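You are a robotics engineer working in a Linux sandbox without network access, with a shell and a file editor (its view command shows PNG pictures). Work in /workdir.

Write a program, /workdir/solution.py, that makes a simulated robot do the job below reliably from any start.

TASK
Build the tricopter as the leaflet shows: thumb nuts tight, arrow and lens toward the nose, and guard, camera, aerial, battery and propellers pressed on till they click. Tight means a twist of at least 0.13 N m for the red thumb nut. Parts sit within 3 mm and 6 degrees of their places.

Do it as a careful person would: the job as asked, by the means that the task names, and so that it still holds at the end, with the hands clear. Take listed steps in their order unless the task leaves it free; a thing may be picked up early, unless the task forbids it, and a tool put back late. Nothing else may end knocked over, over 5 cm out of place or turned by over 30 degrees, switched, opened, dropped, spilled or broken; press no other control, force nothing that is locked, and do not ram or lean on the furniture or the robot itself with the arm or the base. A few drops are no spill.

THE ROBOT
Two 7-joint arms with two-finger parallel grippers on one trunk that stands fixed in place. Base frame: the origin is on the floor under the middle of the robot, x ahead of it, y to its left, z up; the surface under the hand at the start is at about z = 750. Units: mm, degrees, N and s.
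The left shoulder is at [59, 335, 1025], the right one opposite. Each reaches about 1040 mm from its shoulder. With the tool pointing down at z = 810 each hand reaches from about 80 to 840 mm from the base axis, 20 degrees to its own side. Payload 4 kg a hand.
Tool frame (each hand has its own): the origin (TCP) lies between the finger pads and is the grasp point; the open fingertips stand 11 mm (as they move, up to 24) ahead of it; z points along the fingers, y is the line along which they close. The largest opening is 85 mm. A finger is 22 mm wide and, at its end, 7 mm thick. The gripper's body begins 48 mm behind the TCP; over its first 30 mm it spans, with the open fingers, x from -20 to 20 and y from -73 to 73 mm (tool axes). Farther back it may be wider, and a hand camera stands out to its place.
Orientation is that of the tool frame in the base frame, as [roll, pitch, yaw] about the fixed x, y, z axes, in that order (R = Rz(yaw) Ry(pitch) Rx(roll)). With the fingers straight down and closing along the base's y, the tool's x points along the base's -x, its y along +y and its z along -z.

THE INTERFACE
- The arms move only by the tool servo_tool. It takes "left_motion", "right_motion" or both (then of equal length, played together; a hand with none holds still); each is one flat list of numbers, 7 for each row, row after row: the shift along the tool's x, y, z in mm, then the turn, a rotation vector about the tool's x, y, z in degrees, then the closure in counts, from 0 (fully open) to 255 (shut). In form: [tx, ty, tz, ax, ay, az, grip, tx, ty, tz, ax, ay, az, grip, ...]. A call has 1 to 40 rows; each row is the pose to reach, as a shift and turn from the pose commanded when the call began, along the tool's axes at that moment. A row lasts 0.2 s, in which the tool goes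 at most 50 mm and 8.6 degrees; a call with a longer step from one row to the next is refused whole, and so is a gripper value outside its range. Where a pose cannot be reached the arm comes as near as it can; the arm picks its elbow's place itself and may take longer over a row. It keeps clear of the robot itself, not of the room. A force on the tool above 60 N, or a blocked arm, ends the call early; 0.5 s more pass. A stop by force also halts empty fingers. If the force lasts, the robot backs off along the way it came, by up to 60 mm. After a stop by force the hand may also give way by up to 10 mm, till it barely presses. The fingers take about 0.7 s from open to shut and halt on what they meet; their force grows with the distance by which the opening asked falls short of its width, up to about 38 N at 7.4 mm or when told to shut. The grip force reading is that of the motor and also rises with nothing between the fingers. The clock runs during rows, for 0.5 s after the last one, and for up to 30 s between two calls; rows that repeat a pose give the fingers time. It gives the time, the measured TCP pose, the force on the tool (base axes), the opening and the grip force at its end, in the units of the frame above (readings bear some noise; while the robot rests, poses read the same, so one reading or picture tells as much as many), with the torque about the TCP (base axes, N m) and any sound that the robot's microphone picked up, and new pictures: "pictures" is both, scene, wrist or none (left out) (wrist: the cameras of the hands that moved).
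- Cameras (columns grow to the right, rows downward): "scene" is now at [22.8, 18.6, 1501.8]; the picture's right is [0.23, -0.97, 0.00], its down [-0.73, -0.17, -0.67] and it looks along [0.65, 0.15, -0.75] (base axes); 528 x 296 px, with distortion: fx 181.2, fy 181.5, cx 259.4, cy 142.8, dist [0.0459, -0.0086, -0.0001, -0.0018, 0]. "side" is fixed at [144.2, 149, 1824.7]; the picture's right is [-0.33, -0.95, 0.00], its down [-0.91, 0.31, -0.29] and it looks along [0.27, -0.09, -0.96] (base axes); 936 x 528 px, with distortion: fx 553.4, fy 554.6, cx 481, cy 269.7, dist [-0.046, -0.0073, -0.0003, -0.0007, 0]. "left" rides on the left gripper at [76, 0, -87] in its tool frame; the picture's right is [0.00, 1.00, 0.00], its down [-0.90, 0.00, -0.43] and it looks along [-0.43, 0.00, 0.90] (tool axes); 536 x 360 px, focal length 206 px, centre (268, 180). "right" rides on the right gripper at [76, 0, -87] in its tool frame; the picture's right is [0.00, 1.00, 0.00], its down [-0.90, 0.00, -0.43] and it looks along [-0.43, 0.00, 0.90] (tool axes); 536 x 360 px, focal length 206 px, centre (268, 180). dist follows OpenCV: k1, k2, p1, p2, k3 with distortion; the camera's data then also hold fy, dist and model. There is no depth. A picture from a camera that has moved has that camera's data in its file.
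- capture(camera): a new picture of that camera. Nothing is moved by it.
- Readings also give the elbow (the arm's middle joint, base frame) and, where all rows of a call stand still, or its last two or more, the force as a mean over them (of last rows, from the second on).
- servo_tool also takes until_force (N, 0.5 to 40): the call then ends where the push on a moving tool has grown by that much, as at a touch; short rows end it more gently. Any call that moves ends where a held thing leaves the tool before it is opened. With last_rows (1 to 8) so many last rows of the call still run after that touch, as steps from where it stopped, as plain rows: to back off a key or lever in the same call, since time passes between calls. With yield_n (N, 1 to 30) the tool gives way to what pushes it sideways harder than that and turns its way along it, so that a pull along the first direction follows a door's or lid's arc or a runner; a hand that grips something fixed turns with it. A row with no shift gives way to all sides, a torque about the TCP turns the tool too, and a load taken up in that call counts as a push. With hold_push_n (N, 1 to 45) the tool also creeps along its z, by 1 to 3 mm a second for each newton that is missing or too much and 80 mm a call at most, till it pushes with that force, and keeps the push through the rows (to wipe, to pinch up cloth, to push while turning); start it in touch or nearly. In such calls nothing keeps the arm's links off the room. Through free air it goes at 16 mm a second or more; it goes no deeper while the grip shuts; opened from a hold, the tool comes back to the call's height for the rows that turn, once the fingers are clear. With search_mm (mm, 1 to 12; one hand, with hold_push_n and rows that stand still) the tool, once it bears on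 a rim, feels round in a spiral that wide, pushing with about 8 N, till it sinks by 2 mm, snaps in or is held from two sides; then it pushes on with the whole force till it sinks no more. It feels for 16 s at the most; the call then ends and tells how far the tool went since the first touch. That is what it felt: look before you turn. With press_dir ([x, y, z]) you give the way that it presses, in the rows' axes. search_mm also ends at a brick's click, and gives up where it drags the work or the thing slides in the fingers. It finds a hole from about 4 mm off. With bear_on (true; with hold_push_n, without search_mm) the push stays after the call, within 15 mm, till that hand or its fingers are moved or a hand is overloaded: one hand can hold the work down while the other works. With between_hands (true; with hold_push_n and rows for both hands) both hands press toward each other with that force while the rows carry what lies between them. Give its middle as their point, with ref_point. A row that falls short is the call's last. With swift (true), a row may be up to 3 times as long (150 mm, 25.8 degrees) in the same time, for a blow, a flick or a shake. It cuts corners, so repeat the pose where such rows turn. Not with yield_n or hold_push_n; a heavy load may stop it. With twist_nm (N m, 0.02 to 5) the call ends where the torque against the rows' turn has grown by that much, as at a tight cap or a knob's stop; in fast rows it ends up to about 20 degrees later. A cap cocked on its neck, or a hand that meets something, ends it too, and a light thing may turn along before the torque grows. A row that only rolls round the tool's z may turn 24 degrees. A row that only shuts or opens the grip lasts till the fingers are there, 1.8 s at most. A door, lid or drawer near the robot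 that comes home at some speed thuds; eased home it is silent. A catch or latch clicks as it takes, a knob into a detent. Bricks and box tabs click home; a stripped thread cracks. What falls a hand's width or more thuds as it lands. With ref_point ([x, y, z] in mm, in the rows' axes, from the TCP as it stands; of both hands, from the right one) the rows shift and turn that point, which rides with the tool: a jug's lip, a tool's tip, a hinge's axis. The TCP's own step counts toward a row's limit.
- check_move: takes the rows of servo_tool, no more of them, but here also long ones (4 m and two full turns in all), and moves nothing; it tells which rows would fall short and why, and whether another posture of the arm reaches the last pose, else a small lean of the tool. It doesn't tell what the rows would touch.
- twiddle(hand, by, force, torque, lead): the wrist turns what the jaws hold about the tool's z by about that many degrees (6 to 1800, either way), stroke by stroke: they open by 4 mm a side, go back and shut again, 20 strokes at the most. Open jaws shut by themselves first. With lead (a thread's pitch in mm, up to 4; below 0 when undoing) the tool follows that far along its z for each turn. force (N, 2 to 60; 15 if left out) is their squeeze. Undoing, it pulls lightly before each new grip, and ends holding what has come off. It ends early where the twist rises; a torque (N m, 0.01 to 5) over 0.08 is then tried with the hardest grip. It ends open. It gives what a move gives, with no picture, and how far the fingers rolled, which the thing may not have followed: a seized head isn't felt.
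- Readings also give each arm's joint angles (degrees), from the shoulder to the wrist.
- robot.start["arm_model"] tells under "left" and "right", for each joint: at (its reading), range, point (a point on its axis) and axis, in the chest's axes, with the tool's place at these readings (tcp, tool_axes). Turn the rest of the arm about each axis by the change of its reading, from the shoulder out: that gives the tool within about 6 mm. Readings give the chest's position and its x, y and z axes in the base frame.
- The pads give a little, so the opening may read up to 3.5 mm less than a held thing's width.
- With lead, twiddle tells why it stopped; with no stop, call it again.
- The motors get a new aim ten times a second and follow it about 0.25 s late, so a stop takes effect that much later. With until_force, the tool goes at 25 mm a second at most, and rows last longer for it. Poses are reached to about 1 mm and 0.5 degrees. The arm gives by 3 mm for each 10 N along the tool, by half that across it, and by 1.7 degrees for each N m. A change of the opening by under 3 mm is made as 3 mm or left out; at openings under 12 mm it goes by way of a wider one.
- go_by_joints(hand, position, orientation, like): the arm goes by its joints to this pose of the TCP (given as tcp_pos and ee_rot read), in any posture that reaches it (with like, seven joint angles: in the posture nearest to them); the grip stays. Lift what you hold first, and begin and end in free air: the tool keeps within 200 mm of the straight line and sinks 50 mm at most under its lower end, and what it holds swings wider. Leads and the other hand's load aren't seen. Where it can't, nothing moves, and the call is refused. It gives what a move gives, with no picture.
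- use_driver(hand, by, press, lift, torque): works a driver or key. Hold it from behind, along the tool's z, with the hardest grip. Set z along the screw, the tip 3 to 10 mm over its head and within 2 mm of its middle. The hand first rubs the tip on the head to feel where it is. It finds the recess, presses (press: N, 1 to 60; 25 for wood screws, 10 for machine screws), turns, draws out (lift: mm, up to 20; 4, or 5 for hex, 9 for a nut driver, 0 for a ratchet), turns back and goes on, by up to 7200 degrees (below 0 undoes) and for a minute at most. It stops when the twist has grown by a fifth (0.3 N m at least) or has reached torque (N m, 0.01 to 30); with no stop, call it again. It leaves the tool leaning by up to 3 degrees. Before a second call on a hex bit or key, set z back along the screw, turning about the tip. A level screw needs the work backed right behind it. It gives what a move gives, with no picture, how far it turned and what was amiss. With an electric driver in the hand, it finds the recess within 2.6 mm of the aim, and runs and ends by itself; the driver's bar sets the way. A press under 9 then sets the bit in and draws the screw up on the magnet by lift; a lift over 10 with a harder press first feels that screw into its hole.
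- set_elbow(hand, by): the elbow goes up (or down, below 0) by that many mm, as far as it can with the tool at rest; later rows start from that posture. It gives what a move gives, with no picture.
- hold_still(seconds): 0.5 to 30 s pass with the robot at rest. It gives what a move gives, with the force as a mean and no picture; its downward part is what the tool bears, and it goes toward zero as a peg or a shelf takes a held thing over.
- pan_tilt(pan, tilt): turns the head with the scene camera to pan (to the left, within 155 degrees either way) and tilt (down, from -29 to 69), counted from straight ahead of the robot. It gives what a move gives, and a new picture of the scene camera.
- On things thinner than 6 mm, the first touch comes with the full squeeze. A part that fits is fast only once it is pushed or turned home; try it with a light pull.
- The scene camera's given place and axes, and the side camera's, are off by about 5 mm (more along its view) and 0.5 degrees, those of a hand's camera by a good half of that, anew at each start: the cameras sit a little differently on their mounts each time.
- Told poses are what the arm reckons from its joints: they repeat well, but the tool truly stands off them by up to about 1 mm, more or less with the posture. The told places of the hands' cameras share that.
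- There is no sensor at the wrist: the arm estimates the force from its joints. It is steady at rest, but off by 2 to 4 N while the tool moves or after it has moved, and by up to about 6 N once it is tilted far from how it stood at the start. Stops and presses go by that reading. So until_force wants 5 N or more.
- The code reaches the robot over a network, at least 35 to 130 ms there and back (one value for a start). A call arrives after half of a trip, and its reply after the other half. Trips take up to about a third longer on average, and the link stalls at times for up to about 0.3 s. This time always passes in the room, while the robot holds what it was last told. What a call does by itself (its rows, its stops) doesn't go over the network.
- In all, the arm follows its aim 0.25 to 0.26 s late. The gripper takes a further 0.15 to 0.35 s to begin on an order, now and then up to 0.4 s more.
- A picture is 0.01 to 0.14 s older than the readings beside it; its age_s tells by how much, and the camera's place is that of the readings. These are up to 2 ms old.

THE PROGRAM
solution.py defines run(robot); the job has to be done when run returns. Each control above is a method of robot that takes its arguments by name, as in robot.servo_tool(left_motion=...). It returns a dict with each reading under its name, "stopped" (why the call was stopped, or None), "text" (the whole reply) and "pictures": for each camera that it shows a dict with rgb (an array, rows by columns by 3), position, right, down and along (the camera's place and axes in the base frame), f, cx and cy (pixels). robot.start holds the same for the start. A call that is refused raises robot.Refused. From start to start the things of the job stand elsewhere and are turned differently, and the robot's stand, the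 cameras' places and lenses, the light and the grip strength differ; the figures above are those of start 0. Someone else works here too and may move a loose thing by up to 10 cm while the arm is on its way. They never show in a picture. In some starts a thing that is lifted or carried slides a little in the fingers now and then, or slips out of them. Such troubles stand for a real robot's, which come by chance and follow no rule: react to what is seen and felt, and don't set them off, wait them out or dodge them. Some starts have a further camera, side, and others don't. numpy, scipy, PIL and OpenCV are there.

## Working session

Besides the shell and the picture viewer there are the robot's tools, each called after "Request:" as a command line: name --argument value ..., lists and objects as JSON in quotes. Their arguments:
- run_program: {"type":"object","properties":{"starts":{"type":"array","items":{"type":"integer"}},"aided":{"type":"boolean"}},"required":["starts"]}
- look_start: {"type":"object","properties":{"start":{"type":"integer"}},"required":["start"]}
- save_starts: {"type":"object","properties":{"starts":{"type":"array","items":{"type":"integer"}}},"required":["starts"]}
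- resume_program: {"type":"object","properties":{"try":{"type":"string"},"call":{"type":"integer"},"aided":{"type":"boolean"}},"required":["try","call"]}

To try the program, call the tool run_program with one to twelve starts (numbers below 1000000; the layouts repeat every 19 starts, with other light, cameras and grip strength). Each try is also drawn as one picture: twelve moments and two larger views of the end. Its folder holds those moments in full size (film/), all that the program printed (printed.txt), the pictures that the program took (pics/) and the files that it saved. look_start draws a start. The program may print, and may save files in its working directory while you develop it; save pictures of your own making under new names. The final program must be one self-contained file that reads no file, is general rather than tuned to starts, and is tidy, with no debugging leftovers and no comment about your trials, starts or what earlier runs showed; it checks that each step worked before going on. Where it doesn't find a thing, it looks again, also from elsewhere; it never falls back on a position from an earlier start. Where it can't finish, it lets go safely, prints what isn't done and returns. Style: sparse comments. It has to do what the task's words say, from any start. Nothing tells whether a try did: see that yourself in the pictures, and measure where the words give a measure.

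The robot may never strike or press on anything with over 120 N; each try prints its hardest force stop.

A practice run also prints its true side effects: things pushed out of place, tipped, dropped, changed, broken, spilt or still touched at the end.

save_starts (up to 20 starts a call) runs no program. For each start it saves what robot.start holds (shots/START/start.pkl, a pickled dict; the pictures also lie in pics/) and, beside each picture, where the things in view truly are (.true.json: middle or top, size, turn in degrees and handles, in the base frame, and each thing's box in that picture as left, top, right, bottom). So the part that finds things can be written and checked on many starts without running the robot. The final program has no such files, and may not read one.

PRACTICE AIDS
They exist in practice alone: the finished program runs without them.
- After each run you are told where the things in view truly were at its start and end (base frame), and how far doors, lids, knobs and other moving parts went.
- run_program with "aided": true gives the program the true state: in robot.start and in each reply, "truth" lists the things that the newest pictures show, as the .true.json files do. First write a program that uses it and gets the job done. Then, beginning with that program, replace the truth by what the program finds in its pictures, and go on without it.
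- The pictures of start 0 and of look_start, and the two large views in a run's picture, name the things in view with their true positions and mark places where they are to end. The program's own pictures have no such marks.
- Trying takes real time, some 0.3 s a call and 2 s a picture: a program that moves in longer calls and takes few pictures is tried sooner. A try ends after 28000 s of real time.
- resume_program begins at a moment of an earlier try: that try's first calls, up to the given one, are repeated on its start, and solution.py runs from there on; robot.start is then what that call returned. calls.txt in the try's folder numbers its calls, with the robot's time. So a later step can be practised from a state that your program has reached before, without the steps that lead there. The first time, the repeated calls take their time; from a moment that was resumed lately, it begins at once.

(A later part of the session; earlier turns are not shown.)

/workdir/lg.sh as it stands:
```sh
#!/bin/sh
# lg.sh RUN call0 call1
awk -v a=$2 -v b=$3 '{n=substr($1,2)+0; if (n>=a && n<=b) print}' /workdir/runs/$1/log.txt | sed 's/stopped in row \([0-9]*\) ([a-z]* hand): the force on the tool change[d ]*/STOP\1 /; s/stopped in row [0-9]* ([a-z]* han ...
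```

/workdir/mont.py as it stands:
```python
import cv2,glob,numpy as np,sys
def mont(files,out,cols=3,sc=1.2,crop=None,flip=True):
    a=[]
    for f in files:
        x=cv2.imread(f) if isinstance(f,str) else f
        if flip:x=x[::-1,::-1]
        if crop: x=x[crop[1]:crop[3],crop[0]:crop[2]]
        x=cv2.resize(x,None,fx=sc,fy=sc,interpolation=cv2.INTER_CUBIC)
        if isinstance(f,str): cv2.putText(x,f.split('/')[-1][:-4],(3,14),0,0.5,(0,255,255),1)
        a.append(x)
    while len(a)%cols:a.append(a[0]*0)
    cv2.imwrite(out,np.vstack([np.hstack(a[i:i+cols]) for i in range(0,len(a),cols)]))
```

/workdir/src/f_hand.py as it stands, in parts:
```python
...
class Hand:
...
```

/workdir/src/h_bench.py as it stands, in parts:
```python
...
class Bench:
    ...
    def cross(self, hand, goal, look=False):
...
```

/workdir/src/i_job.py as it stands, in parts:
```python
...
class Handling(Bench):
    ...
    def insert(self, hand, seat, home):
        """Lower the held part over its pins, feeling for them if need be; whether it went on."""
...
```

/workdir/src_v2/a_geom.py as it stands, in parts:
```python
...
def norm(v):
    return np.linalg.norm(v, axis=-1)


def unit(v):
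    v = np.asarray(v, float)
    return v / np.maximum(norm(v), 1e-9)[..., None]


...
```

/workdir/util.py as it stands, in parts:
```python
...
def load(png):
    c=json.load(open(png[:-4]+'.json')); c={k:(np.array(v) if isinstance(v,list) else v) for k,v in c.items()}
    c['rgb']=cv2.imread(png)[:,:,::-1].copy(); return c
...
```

```bash
cd /workdir; ./lg.sh 018_start27 472 480 | grep "hold\|TROU\|taken\|set down\|reloc"; ./lg.sh 018_start31 388 398 | grep "hold\|TROU\|taken\|set down\|reloc"; ./lg.sh 018_start34 481 490| grep "hold\|TROU\|taken\|set down\|reloc"; ./lg.sh 018_start34 38 47; python - <<'E'
import glob,cv2,sys
sys.path.insert(0,'.')
from mont import mont
fs=[]
for r,a,b in (('27',473,476),('31',390,393),('34',483,486)):
    x=[f for f in sorted(glob.glob(f'runs/018_start{r}/v*.jpg')) if a<=int(f.split('/')[-1].split('_')[1])<=b and f[:-4].split('_')[-1] in('taken','hold')]
    fs+=x[:3]
print(fs);mont([cv2.imread(f) for f in fs],'/tmp/a.png',3,0.8,flip=False)
E
grep -l check_move runs/*/calls.txt | head; awk '/^== /{p=($2==411)} p' runs/018_start27/replies.txt | cut -c1-220 | grep -v "^left"
```

```text
[474 1244s]  taken 0.61 1.0 94 [0.43 0.15 0.04 0.01 0.03 0.01]
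[475 1248s]  hold 0.09 101 [-0.01 -0.06 -0.01 -0.   -0.01 -0.04] free 0.75 [ 0.28  0.21  0.45 -0.   -2.35 -6.54] op 13.3
[475 1248s] TROUBLE Slid the propeller slid in the fingers
[476 1253s]  hold 0.79 95 [-0.05  0.09  0.05  0.01  0.08 -0.28] free 0.78 [ 0.12  0.11 -0.18  0.01  0.83 -0.3 ] op 12.9
[478 1257s]  set down [-0.43  0.26 -1.33] None [1.6 1.  0.4]
[480 1260s] relocate propeller [0.79] 0.79 moved [ 0.18 -0.12 -0.07] -0.3 z 749.93
[388 963s] relocate guard [0.86] 0.86 moved [ 0.04  0.11 -0.23] 0.2 z 748.9
[391 969s]  taken 0.81 1.0 133 [ 0.06  0.04  0.11 -0.    0.16 -0.  ]
[392 974s]  hold 0.54 133 [ 1.53  0.04  1.27  0.   -0.69  0.01] free 0.87 [-0.09 -0.04  5.13  0.16 -0.79 -0.17] op 44.8
[392 974s] TROUBLE Slid the guard slid in the fingers
[393 981s]  hold 0.88 133 [-0.02  0.04  0.28 -0.01  0.18  0.06] free 0.87 [-0.11  0.04  0.58  0.11  0.41  0.07] op 44.8
[395 985s]  set down [-0.1   0.03 -1.01] None [ 0.6 -0.8  0.8]
[397 989s] relocate guard [0.87] 0.87 moved [ 0.32 -0.23 -0.47] 0.0 z 749.53
[398 994s] relocate guard [0.9] 0.9 moved [-0.42  0.26 -0.38] -0.2 z 749.15
[481 1238s] relocate battery [0.91] 0.91 moved [ 0.29 -0.27 -0.2 ] 0.5 z 749.74
[484 1243s]  taken 0.92 1.0 130 [-0.38 -0.02  0.08 -0.    0.07  0.01]
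[485 1249s]  hold 0.59 130 [ 0.   -0.06  0.07 -0.02  0.12  0.03] free 0.98 [ 1.01  0.    1.65 -0.1   4.09 -0.45] op 28.1
[485 1249s] TROUBLE Slid the battery slid in the fingers
[486 1254s]  hold 0.91 132 [-0.01  0.04  0.09  0.    0.09 -0.01] free 0.91 [-0.03  0.06  0.14 -0.08  0.17 -0.05] op 28.1
[488 1258s]  set down [ 0.34 -0.34  0.07] None [-1.1  1.2  1.7]
[490 1261s] relocate battery [0.89] 0.89 moved [ 0.5  -0.04  0.23] 0.1 z 750.23
[39 169s]  seated 0.71 1.0 240 [-0.14  0.61  0.95 -1.7  -0.12  0.03] [0.26 0.62 1.4 ]
[39 169s] CHECKPOINT 2 real 421
[39 169s] fetch motor arm left cost 2.4 tip [63.  0.  5.] at [443.08 437.97 749.91]
[41 178s] relocate motor arm [0.02, 0.08, 0.01, 0.01, 0.0, 0.41] 0.72 moved [  2.84 -65.76  -0.19] 1.7 z 749.72
[41 178s] TROUBLE Lost the motor arm is not where it was
[46 203s] perched 0.02 [  0.06  -4.38   0.17   5.9  -10.89   1.69]
[46 203s] examine motor arm [(0.59, array([  3.33, -65.09,   0.26]), 2, 0)]
[46 203s] CHECKPOINT 2 real 507
[46 203s] fetch motor arm left cost 2.3 tip [75.  0.  2.] at [446.42 372.88 750.17]
[47 209s] relocate motor arm [0.41, 0.41, 0.35] 0.67 moved [-0.23  0.22 -0.06] -0.0 z 750.11
['runs/018_start27/v114_474_taken.jpg', 'runs/018_start27/v115_475_hold.jpg', 'runs/018_start27/v116_476_hold.jpg', 'runs/018_start31/v081_391_taken.jpg', 'runs/018_start31/v082_392_hold.jpg', 'runs/018_start31/v083_393_hold.jpg', 'runs/018_start34/v128_484_taken.jpg', 'runs/018_start34/v129_485_hold.jpg', 'runs/018_start34/v130_486_hold.jpg']
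== 411 servo_tool {'right_motion': 23, 'pictures': 'none'} 
t: 1019.3
right_tcp_pos: [413.4, -89.7, 817.5]
right_ee_rot: [142.0, -12.8, -176.6]
right_wrist_force: [1.0, 1.5, -0.2]
right_wrist_torque: [-0.13, 0.25, 0.18]
right_opening: 0.0
right_gripper_force: 31.9
right_joint angles: [-30.4, 106.0, -111.8, 110.0, 77.1, 81.6, 101.0]
right_elbow: [403.2, -548.0, 914.1]
right joints allow a turn about the tool's z of: [360.0, -70.0]
chest position: [-0.1, -0.0, 1024.7]
chest axes: [[1.0, -0.0001, -0.0001], [0.0001, 1.0, 0.0], [0.0001, 0.0, 1.0]]
head pan, tilt: [12.3, 53.3]
stopped in row 12 (right hand): the held thing left the tool; the commanded pose is now the measured one
```

View /tmp/a.png

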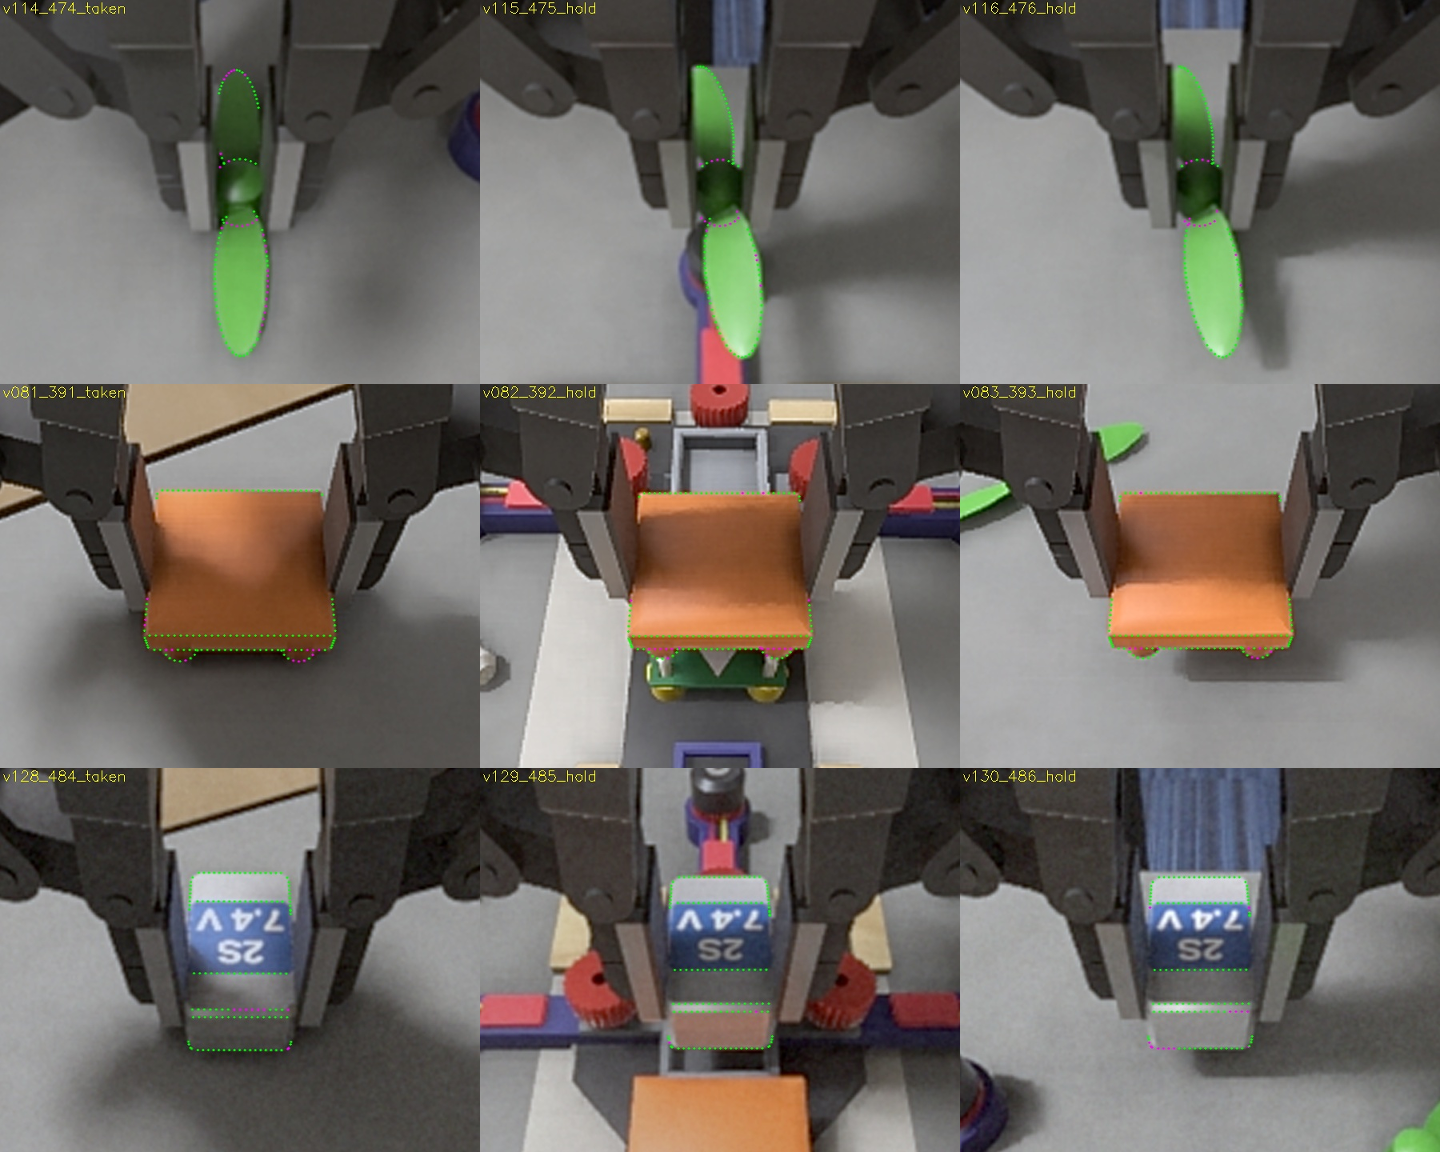

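```bash
cd /workdir; cat > t20.py <<'E'
from dev import *
class Rb:
    def __init__(s,st):s.start=pickle.load(open(f'shots/{st}/start.pkl','rb'))
H={n:Hand(Rb(0),n) for n in('left','right')}
def j5(h,T):
    ahead=T[:3,2];span=T[:3,3]-309.5*ahead-h.shoulder;stretch,out=norm(span),unit(span)
    along=min((stretch**2+420.7**2-314.5**2)/(2*stretch),420.7);fore=unit(span-out*along-unit(Z-out*out[2])*np.sqrt(420.7**2-along**2))
    hinge=np.cross(ahead,fore);n=unit(np.cross(out,Z))
    return np.degrees(np.arctan2(np.cross(n,hinge)@fore,n@hinge))
rows=pickle.load(open('/tmp/post.pkl','rb'));last=None
for r in rows:
    if r[9]>20 or abs(r[8])>75:
        key=(r[0],r[2],round(r[9]/10),round(r[5]/15))
        if key!=last: print(r[0],r[1],r[2][0],'st %.0f bend %.0f roll %.0f'%r[3:6],'j5 %.0f'%j5(H[r[2]],r[10]),r[6][4:],'sw %.0f tilt %.0f'%r[8:10],r[10][:3,3].round(),'SHORT'*r[11])
        last=key
E
python t20.py | cut -c1-150
```

```text
016_start19 432 r st 469 bend 67 roll -25 j5 37 [  5.4  56.5 -65.6] sw -44 tilt 45 [ 426. -270.  819.] 
016_start19 433 r st 468 bend 66 roll -25 j5 37 [  5.7  55.7 -65.2] sw -44 tilt 45 [ 425. -269.  811.] 
016_start19 434 r st 469 bend 63 roll -22 j5 38 [  8.1  52.6 -64.5] sw -44 tilt 45 [ 425. -269.  776.] 
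016_start19 436 r st 619 bend 58 roll -113 j5 -55 [  54.5   56.8 -113.9] sw -1 tilt 45 [563. 135. 809.] 
016_start19 437 r st 637 bend 57 roll -92 j5 -34 [ 43.4  59.1 -96.6] sw -10 tilt 29 [563. 136. 817.] 
016_start21 423 l st 624 bend 64 roll 117 j5 -52 [-61.3  69.7 121.2] sw 9 tilt 45 [640.  10. 818.] 
016_start21 427 l st 640 bend 97 roll -22 j5 -18 [-40.8 105.9  -5.5] sw 30 tilt 45 [499. 220. 810.] 
016_start21 429 l st 640 bend 96 roll -21 j5 -19 [-41.5 104.6  -5.3] sw 30 tilt 46 [498. 218. 789.] 
016_start21 445 r st 619 bend 37 roll 128 j5 -27 [ 59.4  46.9 111.1] sw -26 tilt 30 [ 798. -243.  841.] 
016_start21 446 r st 662 bend 53 roll 7 j5 14 [ 6.9 51.8 -3.4] sw -19 tilt 22 [ 802. -252.  857.] 
016_start21 447 r st 703 bend 71 roll -95 j5 31 [-22.2  69.  -97. ] sw -10 tilt 30 [ 806. -260.  821.] 
016_start22 415 r st 437 bend 57 roll 130 j5 0 [60.4 98.7 64.2] sw -86 tilt 0 [ 420. -400.  950.] 
016_start22 455 r st 573 bend 65 roll 95 j5 -0 [65.6 94.  50.8] sw -76 tilt 0 [ 589. -376.  923.] 
016_start22 456 r st 401 bend 50 roll 174 j5 -0 [ 62.3  97.9 101.8] sw -89 tilt 0 [ 400. -299.  923.] 
016_start22 472 r st 590 bend 91 roll -16 j5 15 [ 10.8  88.9 -39.3] sw -36 tilt 45 [ 399. -134.  818.] 
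016_start22 476 r st 666 bend 84 roll -126 j5 -41 [  37.8   82.  -124.9] sw 1 tilt 45 [602. -52. 808.] 
016_start22 478 r st 664 bend 82 roll -127 j5 -42 [  38.2   80.3 -126.4] sw 2 tilt 45 [602. -51. 789.] 
016_start23 383 l st 681 bend 59 roll 109 j5 -71 [-79.9  63.4 111.6] sw 7 tilt 60 [ 699. -163.  816.] 
016_start23 385 l st 683 bend 58 roll 113 j5 -73 [-80.9  61.2 114.6] sw 6 tilt 60 [ 698. -165.  774.] 
016_start23 387 l st 581 bend 80 roll 2 j5 1 [-29.9  87.2  29.7] sw 39 tilt 30 [438. 142. 812.] 
016_start24 487 r st 660 bend 91 roll -44 j5 34 [-26.5  88.5 -47.4] sw -11 tilt 45 [ 576. -132.  819.] 
016_start24 488 r st 662 bend 91 roll -44 j5 35 [-26.6  88.9 -47.2] sw -11 tilt 46 [ 577. -134.  811.] 
016_start24 489 r st 661 bend 88 roll -42 j5 34 [-26.3  85.7 -45.4] sw -10 tilt 45 [ 577. -133.  777.] 
016_start24 491 r st 598 bend 71 roll -130 j5 -46 [  13.8   59.6 -110. ] sw 31 tilt 45 [ 602. -142.  809.] 
016_start24 492 r st 586 bend 62 roll -119 j5 -34 [   7.5   55.2 -100.5] sw 22 tilt 30 [ 602. -144.  816.] 
016_start24 527 l st 705 bend 42 roll 63 j5 -42 [-77.   51.3  71.8] sw 29 tilt 45 [ 779. -178.  821.] 
016_start24 528 l st 705 bend 42 roll 64 j5 -42 [-77.2  50.7  73. ] sw 29 tilt 45 [ 780. -180.  812.] 
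016_start24 529 l st 708 bend 41 roll 67 j5 -44 [-79.6  50.3  74.8] sw 30 tilt 45 [ 780. -179.  778.] 
016_start24 531 l st 569 bend 55 roll 124 j5 -59 [-74.   67.3 130.7] sw 17 tilt 45 [ 484. -131.  799.] 
016_start24 532 l st 567 bend 55 roll 125 j5 -60 [-74.4  67.2 131.6] sw 17 tilt 45 [ 484. -130.  799.] 
016_start24 533 l st 567 bend 54 roll 127 j5 -61 [-76.   66.3 133.8] sw 17 tilt 45 [ 484. -130.  779.] 
018_start26 28 l st 660 bend 100 roll 27 j5 22 [23.9 99.2 26.3] sw -4 tilt 45 [443.  34. 818.] 
018_start26 29 l st 661 bend 100 roll 28 j5 22 [24.2 99.4 26.8] sw -4 tilt 45 [444.  35. 811.] 
018_start26 30 l st 662 bend 97 roll 26 j5 22 [23.9 96.5 25.3] sw -4 tilt 45 [444.  34. 777.] 
018_start26 31 l st 661 bend 97 roll 26 j5 22 [23.9 96.5 25.3] sw -4 tilt 45 [444.  34. 777.] 
018_start26 32 l st 663 bend 63 roll 106 j5 -52 [-3.8 52.5 85.6] sw -43 tilt 45 [ 634. -120.  803.] 
018_start27 60 l st 723 bend 80 roll 90 j5 -30 [-10.3  79.1  86.7] sw -23 tilt 30 [808. 378. 799.] 
018_start27 61 l st 616 bend 32 roll 135 j5 25 [ 30.4  32.4 132.5] sw -4 tilt 30 [814. 326. 821.] 
018_start27 245 r st 439 bend 57 roll 130 j5 0 [59.5 96.5 65.9] sw -83 tilt 0 [ 422. -400.  950.] 
018_start27 405 r st 560 bend 75 roll -142 j5 -39 [  62.1   92.3 -157.9] sw -33 tilt 45 [450. -54. 820.] 
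018_start27 406 r st 563 bend 75 roll -143 j5 -38 [  61.8   92.  -158.6] sw -33 tilt 45 [451. -53. 811.] 
018_start27 408 r st 563 bend 72 roll -145 j5 -39 [  63.1   89.1 -160.4] sw -32 tilt 45 [451. -53. 777.] 
018_start27 410 r st 388 bend 45 roll -52 j5 64 [ 89.8  98.8 175.2] sw -139 tilt 40 [406. -87. 821.] SHORT
018_start27 411 r st 426 bend 51 roll -145 j5 54 [ 77.1  81.6 101. ] sw -117 tilt 40 [413. -90. 818.] 
018_start27 412 r st 437 bend 38 roll 74 j5 -0 [75.1 86.5 10. ] sw -81 tilt 0 [403. -88. 819.] 
018_start27 413 r st 455 bend 40 roll 124 j5 0 [78.  91.8 60.8] sw -87 tilt 0 [416. -74. 818.] 
018_start27 416 r st 522 bend 70 roll -35 j5 41 [ 34.7  65.  -97.8] sw -75 tilt 45 [424. -62. 819.] 
018_start27 419 r st 524 bend 66 roll -32 j5 42 [ 37.3  62.8 -95.9] sw -75 tilt 45 [424. -62. 776.] 
018_start27 420 r st 648 bend 74 roll -121 j5 -47 [  74.4   88.3 -130.1] sw -33 tilt 45 [607.   4. 810.] 
018_start27 435 r st 433 bend 56 roll 131 j5 0 [58.  92.4 67.5] sw -78 tilt 0 [ 419. -400.  948.] 
018_start29 38 l st 527 bend 43 roll 123 j5 -71 [-2.  21.4 74.4] sw -42 tilt 45 [ 507. -131.  819.] 
018_start29 39 l st 531 bend 44 roll 125 j5 -72 [-1.3 21.8 75.7] sw -44 tilt 45 [ 509. -132.  810.] 
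018_start29 40 l st 534 bend 43 roll 128 j5 -74 [-0.3 20.  76.5] sw -44 tilt 45 [ 508. -132.  777.] 
018_start29 42 l st 625 bend 94 roll -23 j5 -21 [-16.4  92.3 -25.1] sw -7 tilt 45 [450. 114. 808.] 
018_start29 44 l st 628 bend 93 roll -22 j5 -21 [-16.3  91.3 -24.4] sw -7 tilt 45 [451. 115. 789.] 
018_start29 46 l st 627 bend 96 roll -24 j5 -21 [-16.4  94.7 -26.1] sw -6 tilt 45 [450. 115. 829.] 
018_start29 460 r st 381 bend 53 roll 24 j5 -26 [22.7 50.4 29.5] sw 4 tilt 30 [ 343. -324.  831.] 
018_start29 472 r st 689 bend 69 roll -90 j5 31 [-44.3  71.8 -85. ] sw 11 tilt 30 [ 787. -300.  821.] 
018_start29 501 r st 666 bend 71 roll -66 j5 -27 [ 12.4  67.3 -59.2] sw 13 tilt 25 [ 732. -302.  842.] 
018_start29 502 r st 722 bend 83 roll -93 j5 -30 [  7.2  79.8 -88.5] sw 19 tilt 30 [ 792. -284.  820.] 
018_start29 506 r st 602 bend 55 roll 80 j5 30 [15.2 51.3 51.1] sw -37 tilt 25 [547.  75. 833.] 
018_start29 507 r st 656 bend 61 roll 96 j5 34 [17.9 56.6 70.2] sw -46 tilt 30 [600. 109. 800.] 
018_start30 169 l st 580 bend 54 roll -111 j5 0 [-74.8  88.9 -65.6] sw 79 tilt 0 [551.  40. 805.] 
018_start31 410 l st 718 bend 93 roll 112 j5 -42 [-68.3  98.7 117.5] sw 25 tilt 45 [622. -48. 819.] 
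018_start31 411 l st 719 bend 93 roll 113 j5 -42 [-68.4  98.6 118.3] sw 25 tilt 45 [622. -47. 810.] 
018_start31 412 l st 719 bend 91 roll 114 j5 -42 [-67.9  96.4 119.4] sw 25 tilt 45 [621. -50. 776.] 
018_start31 414 l st 639 bend 95 roll -25 j5 -22 [-45.  105.6  -8.8] sw 31 tilt 45 [490. 159. 805.] 
018_start33 244 r st 437 bend 57 roll 130 j5 -0 [60.7 98.8 64. ] sw -86 tilt 0 [ 421. -400.  951.] 
018_start33 387 r st 655 bend 68 roll 150 j5 0 [ 76.6  91.4 119.2] sw -80 tilt 0 [ 693. -221.  819.] 
018_start33 410 r st 527 bend 61 roll -46 j5 32 [  38.6   63.5 -103.1] sw -65 tilt 30 [ 512. -172.  820.] 
018_start33 414 r st 642 bend 70 roll -126 j5 -67 [  86.9   83.  -129.8] sw -25 tilt 60 [560. 148. 804.] 
018_start33 449 r st 674 bend 57 roll 77 j5 32 [39.5 58.2 46.3] sw -61 tilt 30 [731.   8. 820.] 
018_start33 453 r st 643 bend 65 roll 107 j5 33 [42.3 67.  67.7] sw -69 tilt 30 [513. 134. 798.] 
018_start34 248 l st 454 bend 40 roll -115 j5 24 [-64.8  69.7 -36.3] sw 75 tilt 15 [458. 136. 798.] 
018_start34 249 l st 453 bend 40 roll -115 j5 23 [-64.9  69.8 -36.2] sw 75 tilt 15 [459. 137. 800.] 
018_start34 251 l st 453 bend 38 roll -117 j5 25 [-67.   68.9 -35.9] sw 76 tilt 15 [459. 138. 778.] 
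018_start34 379 r st 692 bend 43 roll 9 j5 5 [10.9 42.2  3. ] sw -14 tilt 30 [ 889. -196.  823.] 
018_start34 383 r st 451 bend 40 roll -126 j5 -51 [  1.1  27.1 -82.7] sw 28 tilt 30 [455. -49. 798.] 
018_start34 385 r st 451 bend 38 roll -130 j5 -53 [  0.1  24.5 -83. ] sw 29 tilt 30 [456. -46. 778.] 
018_start34 387 r st 454 bend 42 roll -123 j5 -48 [  3.5  29.7 -83.5] sw 27 tilt 30 [456. -46. 820.] 
018_start34 444 l st 619 bend 92 roll 27 j5 24 [-22.4  90.4  64.4] sw 59 tilt 45 [470. 130. 818.] 
018_start34 448 l st 629 bend 71 roll 122 j5 -48 [-66.7  81.6 129.9] sw 20 tilt 45 [ 463. -154.  811.] 
018_start34 450 l st 631 bend 70 roll 123 j5 -48 [-66.7  80.3 130.7] sw 20 tilt 45 [ 463. -153.  789.] 
018_start35 353 r st 437 bend 57 roll 130 j5 -0 [59.3 96.2 65.5] sw -82 tilt 0 [ 420. -400.  950.] 
018_start35 367 r st 574 bend 55 roll 148 j5 0 [ 75.9  89.3 102.4] sw -80 tilt 0 [ 606. -213.  819.] 
018_start35 399 r st 436 bend 57 roll 130 j5 -0 [61.  99.7 63.2] sw -87 tilt 0 [ 420. -400.  949.] 
018_start35 400 l st 542 bend 47 roll -122 j5 66 [-62.7  43.7 -28.5] sw 81 tilt 45 [560. -73. 818.] 
018_start35 401 l st 538 bend 46 roll -124 j5 69 [-63.9  41.9 -28. ] sw 81 tilt 45 [559. -74. 810.] 
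018_start35 402 l st 541 bend 45 roll -128 j5 72 [-65.   39.8 -29.5] sw 80 tilt 45 [560. -74. 777.] 
018_start35 404 l st 389 bend 37 roll -25 j5 -105 [-108.8   76.3  -38.6] sw 41 tilt 45 [568. 148. 809.] 
018_start35 406 l st 391 bend 38 roll -21 j5 -109 [-111.2   76.2  -36.9] sw 42 tilt 45 [569. 147. 789.] 
018_start35 408 l st 391 bend 36 roll -31 j5 -101 [-105.9   74.8  -41.4] sw 41 tilt 45 [570. 147. 830.] 
018_start35 422 r st 598 bend 58 roll 68 j5 -0 [74.8 88.3 27.1] sw -78 tilt 0 [ 646. -311.  818.] 
018_start35 423 r st 540 bend 37 roll 144 j5 -12 [ 89.9  83.3 101.5] sw -78 tilt 15 [ 658. -291.  822.] 
018_start35 426 r st 608 bend 60 roll 49 j5 0 [76.5 91.2  9.1] sw -81 tilt 0 [ 652. -292.  825.] 
018_start35 430 r st 668 bend 69 roll -33 j5 0 [ 73.   88.6 -61.6] sw -76 tilt 0 [609.  31. 806.] 
018_start35 437 r st 622 bend 62 roll 29 j5 -0 [74.  89.3 -7.5] sw -77 tilt 0 [ 632. -120.  828.] 
018_start35 456 r st 655 bend 68 roll 43 j5 -1 [74.8 90.5 11.8] sw -77 tilt 1 [502. 135. 825.] 
018_start35 467 r st 439 bend 57 roll 130 j5 -0 [60.4 98.9 64.2] sw -86 tilt 0 [ 421. -400.  951.] 
018_start35 490 r st 573 bend 65 roll 95 j5 0 [65.9 94.1 50.6] sw -76 tilt 0 [ 590. -376.  923.] 
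018_start35 491 r st 403 bend 51 roll 174 j5 -0 [ 61.9  98.  102.7] sw -89 tilt 0 [ 400. -300.  924.] 
018_start36 325 r st 435 bend 56 roll 130 j5 0 [60.9 99.1 63.3] sw -87 tilt 0 [ 419. -400.  949.] 
018_start36 368 r st 673 bend 71 roll 63 j5 0 [76.3 91.6 35.9] sw -80 tilt 0 [ 717. -252.  818.] 
018_start36 369 r st 619 bend 48 roll 141 j5 -11 [ 88.8  83.  109.4] sw -77 tilt 15 [ 730. -233.  822.] 
018_start36 370 r st 662 bend 65 roll -19 j5 -2 [ 76.6  87.4 -47.4] sw -76 tilt 4 [ 721. -217.  819.] 
018_start36 381 r st 590 bend 57 roll 40 j5 -0 [75.4 88.6 -1.6] sw -78 tilt 0 [ 639. -330.  820.] 
018_start36 391 r st 540 bend 25 roll 159 j5 17 [93.3 67.5 92. ] sw -81 tilt 25 [654. -49. 832.] 
018_start36 392 r st 467 bend 26 roll 91 j5 137 [159.5  19.  176.5] sw -37 tilt 50 [698. -75. 822.] 
018_start36 393 r st 463 bend 29 roll 111 j5 141 [174.4  20.6 176.4] sw -32 tilt 52 [702. -76. 823.] SHORT
018_start36 409 r st 489 bend 21 roll 77 j5 108 [171.9   4.2 172.4] sw -26 tilt 46 [ 719. -134.  843.] 
018_start36 410 r st 484 bend 22 roll 90 j5 115 [175.3   7.  175.4] sw -27 tilt 47 [ 717. -127.  840.] SHORT
018_start36 426 r st 492 bend 19 roll 77 j5 111 [169.2   5.1 171.1] sw -25 tilt 46 [712. -94. 842.] 
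018_start36 427 r st 483 bend 21 roll 98 j5 122 [174.7   9.5 175.8] sw -26 tilt 48 [712. -93. 838.] SHORT
018_start36 443 r st 488 bend 20 roll 76 j5 106 [170.4   3.7 173.6] sw -26 tilt 45 [ 716. -134.  843.] 
018_start36 444 r st 483 bend 22 roll 89 j5 114 [174.1   6.7 176.5] sw -28 tilt 47 [ 716. -128.  840.] SHORT
```

```bash
cd /workdir && ls && wc -l src/* && cat build.sh && cat src/a_geom.py src/b_shape.py
```

```text
ba0.py
ba1.py
build.sh
cal0.pkl
cal0_left.npy
cal1.pkl
dev.py
devopts.py
exp.py
exp_survey.py
found.pkl
fr.py
fr2.py
gr.py
gr2.py
hooks.py
jaws.pkl
lg.sh
lib0.py
ls_truth.py
mont.py
mount0.pkl
nuts.py
pics
pm.py
runs
shots
solution.py
src
src_v1
src_v2
start0
sv.pkl
t1.py
t10.py
t11.py
t12.py
t13.py
t14.py
t15.py
t16.py
t17.py
t18.py
t19.py
t2.py
t20.py
t3.py
t4.py
t5.py
t6.py
t7.py
t8.py
t9.py
tq.py
truth.txt
util.py
vm.py
   95 src/a_geom.py
  118 src/b_shape.py
  296 src/c_parts.py
  205 src/d_vision.py
  186 src/e_search.py
  153 src/f_hand.py
  219 src/g_plan.py
  166 src/h_bench.py
  417 src/i_job.py
 1855 total
#!/bin/sh
cd /workdir
if [ "$1" = final ]; then cat src/[a-z]_*.py | grep -v '#DEV$' > solution.py
elif [ "$1" = exp ]; then cat src/[a-z]_*.py exp.py hooks.py > solution.py
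else cat src/[a-z]_*.py hooks.py > solution.py; fi
python -c "import ast;ast.parse(open('solution.py').read())" && wc -l solution.py
import collections
import contextlib
import functools
import itertools

import cv2
import numpy as np
from scipy.spatial import ConvexHull
from scipy.spatial.transform import Rotation

TABLE = 750.0
X, Y, Z = np.eye(3)


# ---------------------------------------------------------------- poses

def turn(vector):
    return Rotation.from_rotvec(np.asarray(vector, float), degrees=True).as_matrix()


def turn_of(rotation):
    return Rotation.from_matrix(rotation[:3, :3]).as_rotvec(degrees=True)


def pose(position=(0, 0, 0), rotation=np.eye(3)):
    T = np.eye(4)
    T[:3, :3], T[:3, 3] = rotation, position
    return T


def flat(x, y, z, yaw=0.0):
    return pose((x, y, z), turn(Z * yaw))


def shifted(T, by):
    return pose(T[:3, 3] + by, T[:3, :3])


def inv(T):
    return pose(-T[:3, :3].T @ T[:3, 3], T[:3, :3].T)


def apply(T, points):
    return np.asarray(points, float) @ T[:3, :3].T + T[:3, 3]


def heading(vector):
    return np.degrees(np.arctan2(vector[1], vector[0]))


def yaw_of(T):
    return heading(T[:3, 0])


def lean_of(T):
    return np.degrees(np.arccos(np.clip(T[2, 2], -1, 1)))


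def wrap(angle, period=360.0):
    return (angle + period / 2) % period - period / 2


def norm(v):
    return np.linalg.norm(v, axis=-1)


def unit(v):
    v = np.asarray(v, float)
    return v / np.maximum(norm(v), 1e-9)[..., None]


def ramp(value, low, high):
    return np.clip((value - low) / (high - low), 0, 1)


def rectangle(x0, x1, y0, y1):
    return np.array([(x0, y0), (x1, y0), (x1, y1), (x0, y1)], float)


def square(x, y, side):
    return rectangle(x - side / 2, x + side / 2, y - side / 2, y + side / 2)


def circle(x, y, r, n=12):
    a = np.arange(n) * 2 * np.pi / n
    return np.c_[x + r * np.cos(a), y + r * np.sin(a)]


def lifted(outline, *heights):
    return np.vstack([np.c_[outline, np.full(len(outline), z)] for z in heights])


def hull_planes(corners):
    planes = ConvexHull(corners).equations
    return planes[np.unique(planes.round(3) + 0.0, axis=0, return_index=True)[1]]


# ---------------------------------------------------------------- shapes

HUES = {'red': (358, 14), 'orange': (20, 11), 'brass': (40, 14), 'yellow': (53, 12), 'lime': (106, 22),
        'green': (143, 22), 'blue': (220, 16), 'navy': (243, 24)}
INKS = list(HUES) + ['dark', 'light', 'any', 'table']


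class Shape:
    """A part as convex solids, with sample points on its edges and its coloured faces."""

    def __init__(self, pitch=1.5):
        self.pitch, self.solids, self.rims, self.faces = pitch, [], [], []

    def count(self, length):
        return max(2, int(round(length / self.pitch)))

    def rim(self, points, along, face1, face2, out, ink, radius=0.0, crease=False):
        columns = [np.broadcast_to(c, points.shape) for c in (points, along, face1, face2, out)]
        self.rims.append(np.c_[np.hstack(columns), np.tile([INKS.index(ink), radius, crease], (len(points), 1))])

    def line(self, a, b, face1, face2, out, ink, radius=0.0, crease=False, inset=0.6):
        a, b = np.asarray(a, float), np.asarray(b, float)
        along, n = unit(b - a), self.count(norm(b - a))
        inset = min(inset, norm(b - a) / 4)
        points = np.linspace(a + along * inset, b - along * inset, 2 * n + 1)[1::2]
        self.rim(points, along, face1, face2, out, ink, radius, crease)

    def face(self, outline, z, ink, holes=()):
        low, high = outline.min(0), outline.max(0)
        step = max(1.5, np.sqrt(np.prod(high - low) / 40))
        axes = [np.linspace(a, b, 2 * self.count((b - a) * self.pitch / step) + 1)[1::2] for a, b in zip(low, high)]
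        depth = lambda poly, p: cv2.pointPolygonTest(np.float32(poly), p, True)
        points = [p for p in itertools.product(*axes)
                  if depth(outline, p) > 0.7 and all(depth(h, p) < -0.7 for h in holes)]
        if points:
            self.skin(lifted(np.array(points), z), Z, ink)

    def skin(self, points, normal, ink):
        self.faces.append(np.c_[points, np.broadcast_to(normal, points.shape), np.full(len(points), INKS.index(ink))])

    def sleeve(self, r, heights, ink):
        points = lifted(circle(0, 0, r), *heights)
        self.skin(points, unit(points * [1, 1, 0]), ink)

    def wall(self, a, b, z0, z1, ink, crease=False):
        n = unit(np.cross(np.r_[b, 0] - np.r_[a, 0], Z))
        self.line([*a, z1], [*b, z1], Z, n, n + Z, ink, crease=crease)
        self.line([*a, z0], [*b, z0], -Z, n, n - Z, ink)
        return n

    def prism(self, outline, z0, z1, ink=None, crease=False, solid=True):
        if solid:
            self.solids.append(lifted(outline, z0, z1))
        if ink:
            normals = [self.wall(a, b, z0, z1, ink, crease) for a, b in zip(outline, np.roll(outline, -1, 0))]
            for p, n1, n2 in zip(outline, normals, np.roll(normals, 1, 0)):
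                if z1 - z0 > 4:
                    self.line([*p, z0], [*p, z1], n1, n2, n1 + n2, ink)

    def mark(self, outline, z, ink):
        for a, b in zip(outline, np.roll(outline, -1, 0)):
            self.line([*a, z], [*b, z], Z, Z, unit(np.cross(np.r_[b - a, 0], Z)), ink)

    def ring(self, x, y, r, z, ink, facing=0, crease=False):
        points = lifted(circle(x, y, r, max(10, self.count(2 * np.pi * r))), z)
        radial = unit(points - [x, y, z])
        faces = (Z * facing, radial) if facing else (Z, Z)
        self.rim(points, np.cross(Z, radial), *faces, radial + Z * facing, ink, crease=crease)

    def rod(self, x, y, r, z0, z1, ink=None, ends=(-1, 1), crease=False):
        self.solids.append(lifted(circle(x, y, r), z0, z1))
        if ink:
            for end in ends:
                self.ring(x, y, r, z1 if end > 0 else z0, ink, end, crease and end > 0)
            for side in (-r, r):
                self.line([x, y, z0], [x, y, z1], 0 * Z, 0 * Z, 0 * Z, ink, side)

    def add(self, other, T):
        R = T[:3, :3]
        self.solids += [apply(T, s) for s in other.solids]
        for e in other.rims:
            self.rims.append(np.c_[apply(T, e[:, :3]), (e[:, 3:15].reshape(-1, 4, 3) @ R.T).reshape(-1, 12), e[:, 15:]])
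        self.faces += [np.c_[apply(T, s[:, :3]), s[:, 3:6] @ R.T, s[:, 6]] for s in other.faces]

    def done(self):
        self.edges = np.vstack(self.rims or [np.zeros((0, 18))])
        self.paint = np.vstack(self.faces or [np.zeros((0, 7))])
        self.corners = np.vstack(self.solids or [self.edges[:, :3]])
        self.centre = (self.corners.min(0) + self.corners.max(0)) / 2
        self.radius = norm(self.corners - self.centre).max()
        planes = [hull_planes(s) for s in self.solids]
        self.first = np.cumsum([0] + [len(p) for p in planes])[:-1]
        self.planes = np.vstack(planes or [np.zeros((0, 4))])
        return self

    def hides(self, T, points, eye, margin):
        """Which points are hidden from the eye by this shape at T, grown by margin."""
        hidden = np.zeros(len(points), bool)
        back = inv(T)
        p, e = apply(back, points), apply(back, eye)
        ray = e - p
        share = np.clip(((self.centre - p) * ray).sum(1) / (ray * ray).sum(1), 0, 1)
        near = norm(p + ray * share[:, None] - self.centre) < self.radius + max(margin, 0)
        if near.any() and len(self.planes):
            height = p[near] @ self.planes[:, :3].T + self.planes[:, 3] - margin
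            slope = ray[near] @ self.planes[:, :3].T
            t = -height / np.where(abs(slope) < 1e-9, 1e-9, slope)
            enter = np.maximum.reduceat(np.where(slope <= -1e-9, t, 0.0), self.first, axis=1)
            leave = np.minimum.reduceat(np.where(slope > -1e-9, t, 1.0), self.first, axis=1)
            hidden[near] = (np.maximum(enter, 0) < np.minimum(leave, 1)).any(1)
        return hidden

    def distance(self, T, points):
        """A lower bound of each point's distance from the shape at T."""
        height = apply(inv(T), points) @ self.planes[:, :3].T + self.planes[:, 3]
        return np.maximum.reduceat(height, self.first, axis=1).min(1)
```

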